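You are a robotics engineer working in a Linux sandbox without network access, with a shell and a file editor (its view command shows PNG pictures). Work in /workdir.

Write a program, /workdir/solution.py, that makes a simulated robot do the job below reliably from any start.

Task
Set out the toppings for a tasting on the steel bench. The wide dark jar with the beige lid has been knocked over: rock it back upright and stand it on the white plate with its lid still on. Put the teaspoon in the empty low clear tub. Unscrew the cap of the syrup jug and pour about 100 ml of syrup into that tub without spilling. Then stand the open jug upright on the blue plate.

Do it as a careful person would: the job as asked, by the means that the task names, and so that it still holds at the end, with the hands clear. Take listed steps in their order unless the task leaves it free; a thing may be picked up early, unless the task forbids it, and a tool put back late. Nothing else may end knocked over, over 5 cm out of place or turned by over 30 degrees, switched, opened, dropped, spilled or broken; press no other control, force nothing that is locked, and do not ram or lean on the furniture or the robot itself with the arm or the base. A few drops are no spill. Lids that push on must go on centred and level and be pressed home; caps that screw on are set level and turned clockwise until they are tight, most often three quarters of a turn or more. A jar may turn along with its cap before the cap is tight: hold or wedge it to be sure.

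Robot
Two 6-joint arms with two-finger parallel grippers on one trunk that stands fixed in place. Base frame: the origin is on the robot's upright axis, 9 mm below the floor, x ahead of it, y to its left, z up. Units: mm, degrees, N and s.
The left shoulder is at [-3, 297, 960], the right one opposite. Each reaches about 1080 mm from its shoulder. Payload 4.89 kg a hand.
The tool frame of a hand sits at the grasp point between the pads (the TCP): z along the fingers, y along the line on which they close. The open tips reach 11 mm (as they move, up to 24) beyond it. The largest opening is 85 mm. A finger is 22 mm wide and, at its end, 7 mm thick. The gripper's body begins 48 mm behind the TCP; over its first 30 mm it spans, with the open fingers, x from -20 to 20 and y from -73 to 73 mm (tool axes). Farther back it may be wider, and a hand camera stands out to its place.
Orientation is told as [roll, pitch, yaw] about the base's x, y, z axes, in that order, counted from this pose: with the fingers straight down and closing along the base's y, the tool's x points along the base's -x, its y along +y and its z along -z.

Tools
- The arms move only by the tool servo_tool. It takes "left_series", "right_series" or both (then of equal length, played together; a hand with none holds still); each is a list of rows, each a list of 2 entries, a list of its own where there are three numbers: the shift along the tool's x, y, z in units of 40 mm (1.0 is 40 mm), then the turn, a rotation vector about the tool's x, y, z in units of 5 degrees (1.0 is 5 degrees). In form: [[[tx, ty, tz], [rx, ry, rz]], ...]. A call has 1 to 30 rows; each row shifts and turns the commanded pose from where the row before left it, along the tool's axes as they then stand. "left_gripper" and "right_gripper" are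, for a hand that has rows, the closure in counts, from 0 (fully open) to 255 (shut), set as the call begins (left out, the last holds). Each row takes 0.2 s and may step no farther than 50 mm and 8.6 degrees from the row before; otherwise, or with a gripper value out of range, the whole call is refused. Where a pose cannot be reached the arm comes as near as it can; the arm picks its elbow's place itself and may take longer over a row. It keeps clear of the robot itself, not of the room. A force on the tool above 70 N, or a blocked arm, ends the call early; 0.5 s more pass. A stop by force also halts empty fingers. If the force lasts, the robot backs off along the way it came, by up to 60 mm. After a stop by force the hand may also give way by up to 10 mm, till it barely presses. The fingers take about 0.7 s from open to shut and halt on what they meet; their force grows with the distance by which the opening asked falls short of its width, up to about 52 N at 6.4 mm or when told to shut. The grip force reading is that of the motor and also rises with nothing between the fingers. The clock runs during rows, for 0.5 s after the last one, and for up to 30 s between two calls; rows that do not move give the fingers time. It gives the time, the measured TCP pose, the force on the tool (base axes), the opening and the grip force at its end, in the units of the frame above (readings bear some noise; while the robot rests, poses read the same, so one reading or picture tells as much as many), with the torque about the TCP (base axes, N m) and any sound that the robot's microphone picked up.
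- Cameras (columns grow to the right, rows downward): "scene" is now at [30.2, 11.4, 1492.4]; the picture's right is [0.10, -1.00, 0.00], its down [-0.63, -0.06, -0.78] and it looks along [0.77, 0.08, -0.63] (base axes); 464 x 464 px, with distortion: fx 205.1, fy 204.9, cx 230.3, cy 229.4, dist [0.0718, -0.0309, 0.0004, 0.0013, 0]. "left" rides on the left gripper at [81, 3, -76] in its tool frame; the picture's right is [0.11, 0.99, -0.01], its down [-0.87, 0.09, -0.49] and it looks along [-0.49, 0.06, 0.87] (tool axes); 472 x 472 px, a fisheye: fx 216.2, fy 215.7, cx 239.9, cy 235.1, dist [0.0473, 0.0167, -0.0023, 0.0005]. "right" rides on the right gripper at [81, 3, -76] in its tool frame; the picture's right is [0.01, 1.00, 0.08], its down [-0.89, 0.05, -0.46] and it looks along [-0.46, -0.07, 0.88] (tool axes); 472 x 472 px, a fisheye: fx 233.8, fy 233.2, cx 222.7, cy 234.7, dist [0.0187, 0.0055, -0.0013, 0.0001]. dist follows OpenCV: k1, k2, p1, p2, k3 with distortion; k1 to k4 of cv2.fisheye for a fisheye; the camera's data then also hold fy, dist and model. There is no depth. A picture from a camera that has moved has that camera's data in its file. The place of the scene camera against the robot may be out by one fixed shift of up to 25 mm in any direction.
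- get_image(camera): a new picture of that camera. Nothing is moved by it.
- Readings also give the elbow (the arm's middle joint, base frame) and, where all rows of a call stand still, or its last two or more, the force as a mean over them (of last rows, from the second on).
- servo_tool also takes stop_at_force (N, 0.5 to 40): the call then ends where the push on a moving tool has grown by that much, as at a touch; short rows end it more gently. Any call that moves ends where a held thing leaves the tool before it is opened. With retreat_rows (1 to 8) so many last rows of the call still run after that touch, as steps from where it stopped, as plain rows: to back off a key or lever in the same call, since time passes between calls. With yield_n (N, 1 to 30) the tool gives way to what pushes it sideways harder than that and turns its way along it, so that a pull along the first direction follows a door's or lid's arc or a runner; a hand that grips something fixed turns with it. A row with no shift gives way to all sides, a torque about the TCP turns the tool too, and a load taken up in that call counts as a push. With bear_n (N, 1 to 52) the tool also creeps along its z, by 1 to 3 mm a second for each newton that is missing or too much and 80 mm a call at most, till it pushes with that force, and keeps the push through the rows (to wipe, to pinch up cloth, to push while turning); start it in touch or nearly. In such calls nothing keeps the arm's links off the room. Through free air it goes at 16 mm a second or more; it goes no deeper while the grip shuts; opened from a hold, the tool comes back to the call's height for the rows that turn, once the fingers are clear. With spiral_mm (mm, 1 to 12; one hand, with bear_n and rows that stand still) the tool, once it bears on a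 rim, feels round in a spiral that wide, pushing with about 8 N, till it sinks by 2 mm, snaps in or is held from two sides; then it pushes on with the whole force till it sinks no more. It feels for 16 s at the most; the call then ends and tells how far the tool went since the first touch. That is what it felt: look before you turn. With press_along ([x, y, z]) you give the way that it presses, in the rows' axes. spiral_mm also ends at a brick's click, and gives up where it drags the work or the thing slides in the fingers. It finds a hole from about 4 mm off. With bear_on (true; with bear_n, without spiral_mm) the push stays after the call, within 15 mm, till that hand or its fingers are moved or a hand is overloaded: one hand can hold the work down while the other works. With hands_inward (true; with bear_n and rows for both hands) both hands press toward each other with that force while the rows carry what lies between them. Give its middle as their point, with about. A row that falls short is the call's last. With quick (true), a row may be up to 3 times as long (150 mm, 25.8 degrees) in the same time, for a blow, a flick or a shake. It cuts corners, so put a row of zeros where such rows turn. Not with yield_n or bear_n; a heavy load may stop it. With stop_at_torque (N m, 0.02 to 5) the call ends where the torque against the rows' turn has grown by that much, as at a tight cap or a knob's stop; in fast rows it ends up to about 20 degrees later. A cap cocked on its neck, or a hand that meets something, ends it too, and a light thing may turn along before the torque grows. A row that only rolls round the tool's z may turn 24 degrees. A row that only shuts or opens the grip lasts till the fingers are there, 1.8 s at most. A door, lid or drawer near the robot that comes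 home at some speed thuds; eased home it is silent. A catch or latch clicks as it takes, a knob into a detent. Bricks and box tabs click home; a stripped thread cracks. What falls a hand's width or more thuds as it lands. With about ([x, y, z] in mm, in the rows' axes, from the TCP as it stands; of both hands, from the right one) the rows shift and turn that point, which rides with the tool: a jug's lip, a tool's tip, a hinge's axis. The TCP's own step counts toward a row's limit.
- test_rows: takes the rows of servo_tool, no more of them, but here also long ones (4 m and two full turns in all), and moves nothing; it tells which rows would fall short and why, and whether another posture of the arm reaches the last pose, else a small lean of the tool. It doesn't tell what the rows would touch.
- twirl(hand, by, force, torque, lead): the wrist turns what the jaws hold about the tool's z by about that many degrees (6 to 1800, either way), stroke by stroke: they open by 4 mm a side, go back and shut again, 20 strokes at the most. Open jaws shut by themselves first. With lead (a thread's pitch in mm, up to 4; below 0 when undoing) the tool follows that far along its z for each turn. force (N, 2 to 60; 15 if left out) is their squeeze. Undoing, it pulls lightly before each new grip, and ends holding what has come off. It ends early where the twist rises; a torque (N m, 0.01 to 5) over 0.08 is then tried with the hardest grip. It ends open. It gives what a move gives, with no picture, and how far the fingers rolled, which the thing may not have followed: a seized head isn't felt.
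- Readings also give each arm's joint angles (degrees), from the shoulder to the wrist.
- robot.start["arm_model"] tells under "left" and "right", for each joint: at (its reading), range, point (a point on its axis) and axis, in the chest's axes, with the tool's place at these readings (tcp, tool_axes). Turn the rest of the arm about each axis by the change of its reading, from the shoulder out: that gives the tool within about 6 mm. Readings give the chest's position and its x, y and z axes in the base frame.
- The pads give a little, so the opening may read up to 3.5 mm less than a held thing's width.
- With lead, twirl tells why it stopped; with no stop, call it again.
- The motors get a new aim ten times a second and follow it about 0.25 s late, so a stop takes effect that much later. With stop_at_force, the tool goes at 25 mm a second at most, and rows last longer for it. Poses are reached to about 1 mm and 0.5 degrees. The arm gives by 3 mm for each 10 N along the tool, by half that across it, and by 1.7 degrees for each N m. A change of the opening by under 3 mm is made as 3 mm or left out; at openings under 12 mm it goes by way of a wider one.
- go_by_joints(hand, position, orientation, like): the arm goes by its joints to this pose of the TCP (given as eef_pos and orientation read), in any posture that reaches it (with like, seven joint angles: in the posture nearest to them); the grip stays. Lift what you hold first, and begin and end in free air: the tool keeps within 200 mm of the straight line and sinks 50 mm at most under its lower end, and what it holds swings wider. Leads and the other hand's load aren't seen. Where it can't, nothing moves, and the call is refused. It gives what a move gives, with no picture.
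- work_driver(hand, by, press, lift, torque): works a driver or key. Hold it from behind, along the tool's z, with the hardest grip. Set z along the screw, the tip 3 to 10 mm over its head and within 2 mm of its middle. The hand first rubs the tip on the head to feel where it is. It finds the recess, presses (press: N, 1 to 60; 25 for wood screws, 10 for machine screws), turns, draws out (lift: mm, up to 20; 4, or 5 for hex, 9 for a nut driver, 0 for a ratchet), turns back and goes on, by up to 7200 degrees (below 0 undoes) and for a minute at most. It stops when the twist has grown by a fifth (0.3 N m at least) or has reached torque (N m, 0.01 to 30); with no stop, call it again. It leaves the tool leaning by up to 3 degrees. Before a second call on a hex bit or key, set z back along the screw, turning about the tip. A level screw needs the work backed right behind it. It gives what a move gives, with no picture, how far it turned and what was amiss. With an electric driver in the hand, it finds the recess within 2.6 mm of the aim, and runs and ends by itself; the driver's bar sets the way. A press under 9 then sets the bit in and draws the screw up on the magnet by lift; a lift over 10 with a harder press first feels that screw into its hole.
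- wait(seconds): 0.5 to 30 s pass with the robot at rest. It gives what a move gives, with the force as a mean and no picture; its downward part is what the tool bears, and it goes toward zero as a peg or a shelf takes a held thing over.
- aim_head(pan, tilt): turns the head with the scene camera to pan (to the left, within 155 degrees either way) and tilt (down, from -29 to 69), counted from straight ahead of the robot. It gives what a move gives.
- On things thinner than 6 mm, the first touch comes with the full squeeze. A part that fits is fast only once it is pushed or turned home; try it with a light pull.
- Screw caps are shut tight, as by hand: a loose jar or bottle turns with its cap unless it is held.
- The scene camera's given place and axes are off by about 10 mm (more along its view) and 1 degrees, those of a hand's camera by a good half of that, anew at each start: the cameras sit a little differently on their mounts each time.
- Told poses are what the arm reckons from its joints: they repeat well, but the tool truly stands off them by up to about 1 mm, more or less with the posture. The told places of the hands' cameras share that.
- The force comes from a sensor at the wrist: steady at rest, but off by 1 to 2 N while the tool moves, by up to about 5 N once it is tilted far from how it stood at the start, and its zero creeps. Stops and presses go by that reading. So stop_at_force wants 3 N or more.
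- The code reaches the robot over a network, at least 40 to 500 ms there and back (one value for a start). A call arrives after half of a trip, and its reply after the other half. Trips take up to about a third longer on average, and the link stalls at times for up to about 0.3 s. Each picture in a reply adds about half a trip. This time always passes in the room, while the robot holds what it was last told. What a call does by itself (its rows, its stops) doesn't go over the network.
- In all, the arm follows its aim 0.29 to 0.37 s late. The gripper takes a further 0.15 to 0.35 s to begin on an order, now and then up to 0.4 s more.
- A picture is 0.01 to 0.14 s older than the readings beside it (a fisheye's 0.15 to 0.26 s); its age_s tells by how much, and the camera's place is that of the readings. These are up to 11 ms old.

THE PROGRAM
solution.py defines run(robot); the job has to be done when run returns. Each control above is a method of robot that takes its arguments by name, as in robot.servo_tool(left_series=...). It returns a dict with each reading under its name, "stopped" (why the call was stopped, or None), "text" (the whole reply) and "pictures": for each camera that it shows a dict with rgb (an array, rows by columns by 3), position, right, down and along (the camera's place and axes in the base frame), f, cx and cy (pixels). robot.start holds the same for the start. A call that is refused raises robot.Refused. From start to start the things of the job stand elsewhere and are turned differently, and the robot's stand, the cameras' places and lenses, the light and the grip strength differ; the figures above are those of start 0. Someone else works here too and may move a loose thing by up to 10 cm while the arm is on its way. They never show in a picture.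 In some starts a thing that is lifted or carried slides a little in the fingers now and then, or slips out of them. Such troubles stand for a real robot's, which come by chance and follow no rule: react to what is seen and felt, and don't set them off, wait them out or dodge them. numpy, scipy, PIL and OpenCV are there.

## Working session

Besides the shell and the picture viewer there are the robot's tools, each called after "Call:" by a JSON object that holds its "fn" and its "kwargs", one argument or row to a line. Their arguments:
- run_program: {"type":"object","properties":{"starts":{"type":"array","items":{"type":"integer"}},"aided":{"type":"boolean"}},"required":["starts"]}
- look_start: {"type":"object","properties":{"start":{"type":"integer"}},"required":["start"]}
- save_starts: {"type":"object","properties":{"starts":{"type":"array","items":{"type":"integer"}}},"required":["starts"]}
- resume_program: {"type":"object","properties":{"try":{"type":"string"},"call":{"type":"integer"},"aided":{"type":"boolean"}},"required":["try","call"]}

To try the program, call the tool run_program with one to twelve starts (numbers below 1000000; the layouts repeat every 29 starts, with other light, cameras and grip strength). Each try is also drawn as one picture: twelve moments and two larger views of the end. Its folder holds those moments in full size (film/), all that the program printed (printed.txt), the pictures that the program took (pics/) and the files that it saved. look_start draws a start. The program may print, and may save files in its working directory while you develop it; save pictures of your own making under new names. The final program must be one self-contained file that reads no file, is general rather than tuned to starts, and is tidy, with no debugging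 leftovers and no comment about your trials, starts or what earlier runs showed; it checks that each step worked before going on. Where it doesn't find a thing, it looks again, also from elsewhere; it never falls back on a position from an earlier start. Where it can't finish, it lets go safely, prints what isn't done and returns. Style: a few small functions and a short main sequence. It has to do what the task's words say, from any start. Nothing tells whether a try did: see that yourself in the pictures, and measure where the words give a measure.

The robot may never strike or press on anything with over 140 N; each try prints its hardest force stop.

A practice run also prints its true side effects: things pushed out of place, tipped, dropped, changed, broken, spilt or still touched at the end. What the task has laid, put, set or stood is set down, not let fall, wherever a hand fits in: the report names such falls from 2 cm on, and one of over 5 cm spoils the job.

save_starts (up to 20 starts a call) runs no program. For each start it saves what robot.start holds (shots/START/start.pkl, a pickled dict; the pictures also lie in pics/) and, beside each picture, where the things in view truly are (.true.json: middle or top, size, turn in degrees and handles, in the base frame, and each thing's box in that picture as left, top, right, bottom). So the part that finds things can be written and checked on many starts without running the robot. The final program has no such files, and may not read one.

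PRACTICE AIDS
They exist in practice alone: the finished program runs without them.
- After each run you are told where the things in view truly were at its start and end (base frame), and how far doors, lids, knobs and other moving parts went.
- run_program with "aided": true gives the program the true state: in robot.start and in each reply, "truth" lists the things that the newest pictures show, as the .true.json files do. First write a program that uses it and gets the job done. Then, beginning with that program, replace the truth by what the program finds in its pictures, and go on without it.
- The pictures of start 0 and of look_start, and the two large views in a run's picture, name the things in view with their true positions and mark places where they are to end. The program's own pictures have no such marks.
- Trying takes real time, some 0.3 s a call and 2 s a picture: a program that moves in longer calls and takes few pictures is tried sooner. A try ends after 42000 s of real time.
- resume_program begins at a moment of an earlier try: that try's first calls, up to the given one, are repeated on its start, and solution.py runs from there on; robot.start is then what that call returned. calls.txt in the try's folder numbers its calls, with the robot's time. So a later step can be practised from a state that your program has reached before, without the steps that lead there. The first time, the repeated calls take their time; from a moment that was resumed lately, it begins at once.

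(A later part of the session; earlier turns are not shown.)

View /workdir/tmp/m.png

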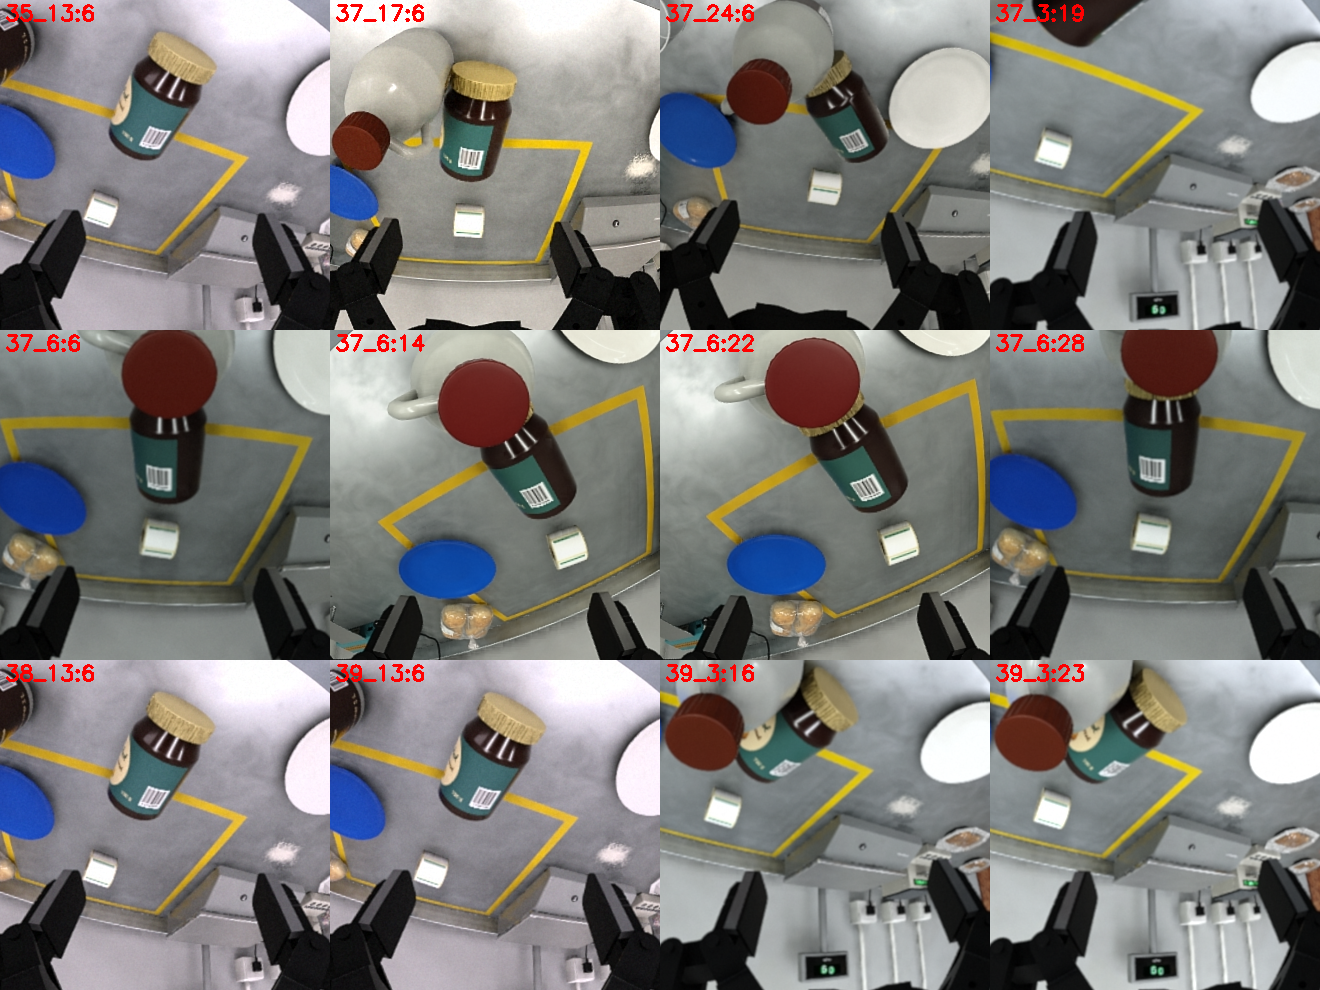

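```bash
cd /workdir && cat tmp/sp2.py; python3 tmp/sp2.py tmp/sp_top.pkl | tail -30; cat heel.py; python3 heel.py "037_*" | cut -c1-190 | head -60
```

```text
from lab import *
D=pickle.load(open(sys.argv[1],'rb'));ims=[];lab=[];out={}
for r,i,pic,pose,le,at,yaw in D:
    if r=='034_start0' and 'top' not in sys.argv[1]: yaw=None
    v=View(pic,pose,le);s,at,_=fit(v,KINDS['tub'],[*at[:2],0],at[2])
    G=np.c_[np.tile(at[:2],(90,1)),np.arange(0,360,4)];sc=(scorer(v,tub_with_spoon,at[2],2.1)(G)-scorer(v,tub,at[2],2.1)(G))/.2+.45
    k=sc.argmax()
    if yaw is None: out.setdefault(r,[]).append(f'[{s:.2f}] empty {sc[k]:.2f}');bad=sc[k]>.35
    else:
        near=abs(wrap(G[:,2]-yaw))<25;out.setdefault(r,[]).append(f'[{s:.2f} h{(v.eye-at)[2]:.0f}] {sc[near].max():.2f}/{sc[~near].max():.2f}');bad=sc[near].max()<max(.6,sc[~near].max()+.1)
    if bad or 'top' in sys.argv[1] and r>'035': ims.append(rect(v,at+50*UP,0 if yaw is None else yaw,110,110,1));lab.append(f'{r[1:3]}_{r[9:]}:{i}')
for r in out: print(r,*out[r],sep=' | ')
if ims: mont(ims[:18],'tmp/m.png',6,1,None,lab)
033_start0 | [0.72] empty 0.03
033_start13 | [0.53] empty 0.02
033_start2 | [0.33] empty 0.08 | [0.14] empty 0.06
034_start0 | [0.72] empty 0.04 | [0.00] empty 0.00
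034_start13 | [0.53] empty 0.04
034_start21 | [0.66 h253] 1.13/0.29 | [0.67 h253] 1.01/0.35
035_start0 | [0.72] empty 0.04 | [0.25 h398] 0.68/0.36
035_start13 | [0.53] empty 0.03 | [0.63 h251] 1.04/0.35
035_start21 | [0.23] empty 0.16 | [0.69 h252] 1.20/0.34
035_start9 | [0.40 h400] 1.12/0.35 | [0.41 h356] 1.21/0.42
037_start1 | [0.71 h253] 0.90/0.21
037_start12 | [0.14] empty 0.16
037_start14 | [0.63 h257] 1.02/0.24 | [0.61 h264] 0.51/0.21
037_start15 | [0.66] empty 0.01 | [0.28] empty 0.09
037_start16 | [0.59] empty 0.05 | [0.25 h407] 0.88/0.52
037_start17 | [0.71] empty 0.06 | [0.38 h413] 1.18/0.57
037_start24 | [0.23] empty 0.07
037_start3 | [0.00] empty 0.00
037_start4 | [0.37 h402] 0.99/0.46 | [0.34 h403] 0.92/0.50
037_start5 | [0.42] empty 0.03 | [0.58 h251] 1.09/0.32
037_start6 | [0.96] empty 0.06 | [0.96] empty 0.02
037_start8 | [0.19] empty 0.07 | [0.48] empty 0.14
from lab import *
import sys
for r in runs(*sys.argv[1:]):
    d=rec(r);o=[];prev=None
    L=d['log']
    for i,e in enumerate(L):
        if e['tag'] in('pour','target tub with spoon') and (e['tag']!='pour' or L[i-1]['tag']!='pour' or i+1==len(L) or L[i+1]['tag']!='pour'):
            T={t['name']:t for t in e['truth']}
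            if 'maple syrup jug' not in T: continue
            j=T['maple syrup jug'];pose=pose_of(e['reply'],e['cam']);yaw=bearing(pose[1][:,1])+90
            tubc=np.array(T['portion tub']['centre']);z0=T['portion tub']['foot_top_z'][0]
            if heading(yaw)@(tubc-pose[0])>0: yaw+=180
            ax=turn(UP,yaw)@turn(Y,-j['tilt']);org=np.array(j['centre'])-ax@[4,0,102.5]
            heel=org+ax@[-45,0,4];grip=ax.T@(pose[0]+11*pose[1][:,2]-org);lip=org+ax@[-16,0,205]
            R=turn(UP,yaw+180).T
            capc=np.array(T['jug cap']['centre']) if 'jug cap' in T else None
            print(r[4:],i,e['tag'][:4],'tilt',j['tilt'],'grip',grip.round(0),'heel-cap',(R@(heel-capc))[:2].round(0) if capc is not None else '','heel-tub',(R@(heel-tubc))[:2].round(0),'foot',j['foot_top_z'][0]-z0,'lip',(R@(lip-[*tubc[:2],z0])).round(0),e['reply'][e['cam']+'_grasp_force'])
start1 37 targ tilt 60 grip [ 40.  -1. 178.] heel-cap [12.  5.] heel-tub [-198.    5.] foot 15.0 lip [-38.   5. 147.] 15.3
start1 38 pour tilt 58 grip [ 39.  -0. 178.] heel-cap [9. 4.] heel-tub [-201.    2.] foot 16.0 lip [-46.   2. 152.] 15.4
start1 49 pour tilt 76 grip [ 40.   0. 175.] heel-cap [-2.  5.] heel-tub [-211.    2.] foot 18.0 lip [-23.   2. 100.] 15.2
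start14 37 targ tilt 46 grip [ 44.  -1. 185.] heel-cap [67. -2.] heel-tub [-159.    4.] foot -4.0 lip [-34.   4. 163.] 21.0
start14 38 pour tilt 52 grip [ 45.   0. 184.] heel-cap [41. -3.] heel-tub [-186.    2.] foot -5.0 lip [-45.   2. 148.] 21.0
start14 53 pour tilt 72 grip [ 45.  -0. 176.] heel-cap [39. -4.] heel-tub [-203.    1.] foot -3.0 lip [-20.   1.  93.] 20.3
start14 63 targ tilt 38 grip [ 32.  -2. 193.] heel-cap [67.  9.] heel-tub [-146.    4.] foot -4.0 lip [-45.   4. 178.] 19.6
start14 64 pour tilt 48 grip [ 35.  -3. 191.] heel-cap [68.  9.] heel-tub [-183.   -1.] foot -5.0 lip [-53.  -1. 158.] 19.4
start14 77 pour tilt 70 grip [ 37.  -3. 188.] heel-cap [43.  9.] heel-tub [-209.   -0.] foot -4.0 lip [-30.  -0.  98.] 19.6
start15 48 targ tilt 63 grip [ 45.  -0. 181.] heel-cap [-1.  2.] heel-tub [-213.    1.] foot 16.0 lip [-47.   1. 140.] 23.9
start15 49 pour tilt 63 grip [ 45.  -0. 180.] heel-cap [-3.  1.] heel-tub [-215.   -1.] foot 16.0 lip [-49.  -1. 140.] 24.3
start15 59 pour tilt 77 grip [ 46.  -0. 177.] heel-cap [-4.  1.] heel-tub [-216.   -2.] foot 18.0 lip [-27.  -2.  98.] 24.1
start16 39 targ tilt 62 grip [ 42.   1. 177.] heel-cap [ 7. -0.] heel-tub [-206.   -1.] foot 15.0 lip [-42.  -1. 141.] 16.1
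start16 40 pour tilt 60 grip [ 42.  -0. 178.] heel-cap [ 7. -1.] heel-tub [-206.   -2.] foot 15.0 lip [-46.  -2. 147.] 16.1
start16 48 pour tilt 71 grip [ 43.  -0. 176.] heel-cap [ 5. -1.] heel-tub [-208.   -2.] foot 17.0 lip [-28.  -2. 115.] 16.5
start17 59 targ tilt 61 grip [ 42.   0. 179.] heel-cap [10. -2.] heel-tub [-203.   -1.] foot 15.0 lip [-42.  -1. 144.] 10.2
start17 60 pour tilt 59 grip [ 42.   0. 179.] heel-cap [10. -2.] heel-tub [-203.    1.] foot 15.0 lip [-46.   1. 150.] 9.8
start17 72 pour tilt 78 grip [ 42.   1. 174.] heel-cap [ 1. -1.] heel-tub [-212.    1.] foot 17.0 lip [-22.   1.  94.] 9.6
start4 37 targ tilt 60 grip [ 41.   0. 180.] heel-cap [5. 1.] heel-tub [-199.   -0.] foot 16.0 lip [-39.  -0. 148.] 33.2
start4 38 pour tilt 59 grip [ 41.   0. 180.] heel-cap [4. 0.] heel-tub [-202.    2.] foot 16.0 lip [-45.   2. 150.] 33.6
start4 46 pour tilt 70 grip [ 41.  -0. 177.] heel-cap [-1.  2.] heel-tub [-203.    2.] foot 17.0 lip [-24.   2. 119.] 33.1
start5 42 targ tilt 62 grip [ 41.  -0. 178.] heel-cap [6. 7.] heel-tub [-209.    8.] foot 15.0 lip [-45.   8. 141.] 22.7
start5 43 pour tilt 61 grip [ 42.  -0. 179.] heel-cap [3. 6.] heel-tub [-211.    4.] foot 15.0 lip [-50.   4. 144.] 22.2
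start5 55 pour tilt 79 grip [ 41.   0. 175.] heel-cap [-4.  7.] heel-tub [-218.    5.] foot 18.0 lip [-27.   5.  91.] 22.5
start6 66 targ tilt 61 grip [ 42.  -0. 179.] heel-cap [ 9. -1.] heel-tub [-200.    1.] foot 15.0 lip [-39.   1. 145.] 49.2
start6 67 pour tilt 60 grip [ 41.  -1. 180.] heel-cap [ 0. -1.] heel-tub [-209.   -0.] foot 15.0 lip [-49.  -0. 147.] 48.4
start6 79 pour tilt 78 grip [ 42.  -0. 176.] heel-cap [-7. -0.] heel-tub [-216.    0.] foot 18.0 lip [-26.   0.  94.] 24.4
start8 42 targ tilt 61 grip [ 41.   0. 179.] heel-cap [ 9. -0.] heel-tub [-199.    1.] foot 15.0 lip [-37.   1. 144.] 17.4
start8 43 pour tilt 60 grip [ 41.   0. 178.] heel-cap [1. 1.] heel-tub [-207.    2.] foot 16.0 lip [-48.   2. 148.] 17.2
start8 51 pour tilt 71 grip [ 41.   1. 177.] heel-cap [1. 0.] heel-tub [-208.    3.] foot 17.0 lip [-27.   3. 116.] 17.9
```

```bash
cd /workdir && for r in runs/03[457]_*; do echo "${r:5}: $(grep -h "approach\|pinch\|grip \|left the tool" $r/log.txt | sed -E 's/^\[[0-9]+ t([0-9]+) p[0-9]+\] //; s/ <[0-9]+m>//; s/approach (.*) (left|right) pitch/|\1/; s/STOP.*/SLIP/; s/(pinch|grip) [0-9.]+ ([0-9]+).*/\2N/' | tr '\n' ' ')"; done
```

```text
034_start0: |lying jar 60 2N 17N |jar 90 50N |spoon 79 |spoon 66 |spoon 57 |spoon 49 45N SLIP Looking again, as the right arm stopped in row 5 (right hand): the held thing left the tool; the commanded pose is now the measured one. |spoon 65 52N |spoon 90 51N |jug 65 50N |jug 90 51N 50N 51N |open jug 45 51N |open jug 90 51N |cap 90 51N |open jug 45 51N |open jug 45 51N |open jug 45 51N |open jug 45 52N |open jug 45 51N |open jug 45 52N |open jug 45 51N |open jug 45 52N |open jug 90 52N 
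034_start13: |lying jar 85 6N 24N 
034_start21: |lying jar 60 0N 1N 3N 19N |jar 90 20N |jug 65 19N |spoon 50 20N |spoon 90 19N |jug 65 19N |jug 90 19N |jug 90 19N 19N 20N |open jug 45 19N |cap 90 19N |open jug 45 19N |cap 90 19N |open jug 45 19N |cap 90 20N |open jug 45 20N |open jug 45 19N |cap 65 20N |open jug 45 20N |cap 90 20N |open jug 45 19N 
034_start9: |lying jar 60 5N 19N |jar 90 72N |spoon 90 73N |jug 90 72N |jug 90 71N |jug 90 72N 
035_start0: |lying jar 60 17N |jar 90 51N |spoon 79 51N |jug 65 50N |jug 90 51N 51N 50N |open jug 45 29N |open jug 30 52N 
035_start13: |lying jar 85 14N 17N |jar 50 89N |spoon 90 92N |jug 90 89N |jug 90 90N 90N 90N |open jug 45 26N |open jug 45 23N |open jug 45 17N |open jug 45 16N SLIP |open jug 90 93N |cap 90 93N |open jug 45 25N |open jug 45 21N |open jug 45 15N |open jug 45 16N |open jug 45 19N |open jug 45 24N 
035_start21: |lying jar 60 2N 3N 3N 6N 5N 19N |jar 90 20N |jug 65 19N |spoon 50 19N |spoon 90 20N |jug 65 19N |jug 90 19N 19N 19N |open jug 45 11N 7N 12N 11N 11N 16N |open jug 65 19N 
035_start9: |lying jar 60 19N |jar 90 71N |spoon 90 72N |jug 90 72N |jug 90 71N 71N 72N |open jug 45 12N 21N |open jug 45 72N 
037_start1: |lying jar 60 19N |jar 70 71N |spoon 75 72N |jug 65 72N |jug 90 71N 72N 71N |open jug 45 15N |open jug 22 73N 
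037_start12: |lying jar 50 17N SLIP Looking again, as the left arm stopped in row 24 (left hand): the held thing left the tool; the commanded pose is now the measured one. |jar 70 59N |spoon 90 58N 
037_start14: |lying jar 60 17N |jar 90 50N |spoon 75 50N |jug 90 51N |jug 90 51N 51N 50N |open jug 45 30N |cap 90 50N |open jug 45 30N |open jug 30 51N 
037_start15: |lying jar 60 19N |jar 90 76N |spoon 90 76N SLIP Looking again, as the right arm stopped in row 5 (right hand): the held thing left the tool; the commanded pose is now the measured one. |spoon 90 77N |jug 90 76N |jug 90 76N 78N 76N |cap 90 76N |open jug 45 44N SLIP Looking again, as the right arm stopped in row 16 (right hand): the held thing left the tool; the commanded pose is now the measured one. |open jug 45 24N |open jug 45 78N 
037_start16: |lying jar 60 16N |jar 90 32N |spoon 90 32N |jug 90 32N |jug 90 32N 32N 31N |open jug 45 16N |open jug 90 32N 
037_start17: |jug 65 33N |lying jar 60 32N SLIP Looking again, as the left arm stopped in row 13 (left hand): the held thing left the tool; the commanded pose is now the measured one. |lying jar 60 32N |lying jar 60 17N |jar 90 33N |spoon 90 33N |jug 65 33N SLIP Looking again, as the right arm stopped in row 8 (right hand): the held thing left the tool; the commanded pose is now the measured one. |jug 90 33N |jug 90 33N 33N 33N |cap 90 33N |open jug 45 19N |open jug 30 34N 
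037_start24: NOTE right hand out of reach, approached as far as the arm can row 9 (row 9: the arm would meet the robot's body; short by 40.0 mm and 2.0 degrees) Stopping, as the right arm right hand out of reach, approached as far as the arm can. Not done: standing the jar on the white plate; putting the spoon in the tub; unscrewing the cap; pouring the syrup; standing the jug on the blue plate. 
037_start3: |jug 90 66N |lying jar 60 17N SLIP Looking again, as the left arm stopped in row 20 (left hand): the held thing left the tool; the commanded pose is now the measured one. 
037_start4: |lying jar 60 21N |jar 90 80N |spoon 71 84N |jug 90 82N |jug 90 82N 82N 82N |open jug 45 48N |open jug 45 86N 
037_start5: |jug 65 55N |lying jar 60 16N SLIP Looking again, as the left arm stopped in row 24 (left hand): the held thing left the tool; the commanded pose is now the measured one. |jar 70 55N |spoon 75 54N |jug 65 56N |jug 90 55N 57N 57N |open jug 45 34N |open jug 65 56N 
037_start6: |jug 65 86N |lying jar 50 |lying jar 50 |lying jar 50 |lying jar 50 21N |jar 50 82N |spoon 90 84N |jug 90 82N |jug 90 85N 85N 83N |open jug 45 48N |open jug 30 85N 
037_start8: |jug 90 29N |lying jar 60 17N |jar 70 30N |spoon 75 28N |jug 90 30N |jug 90 29N 29N 29N |open jug 45 17N |open jug 65 30N 
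```

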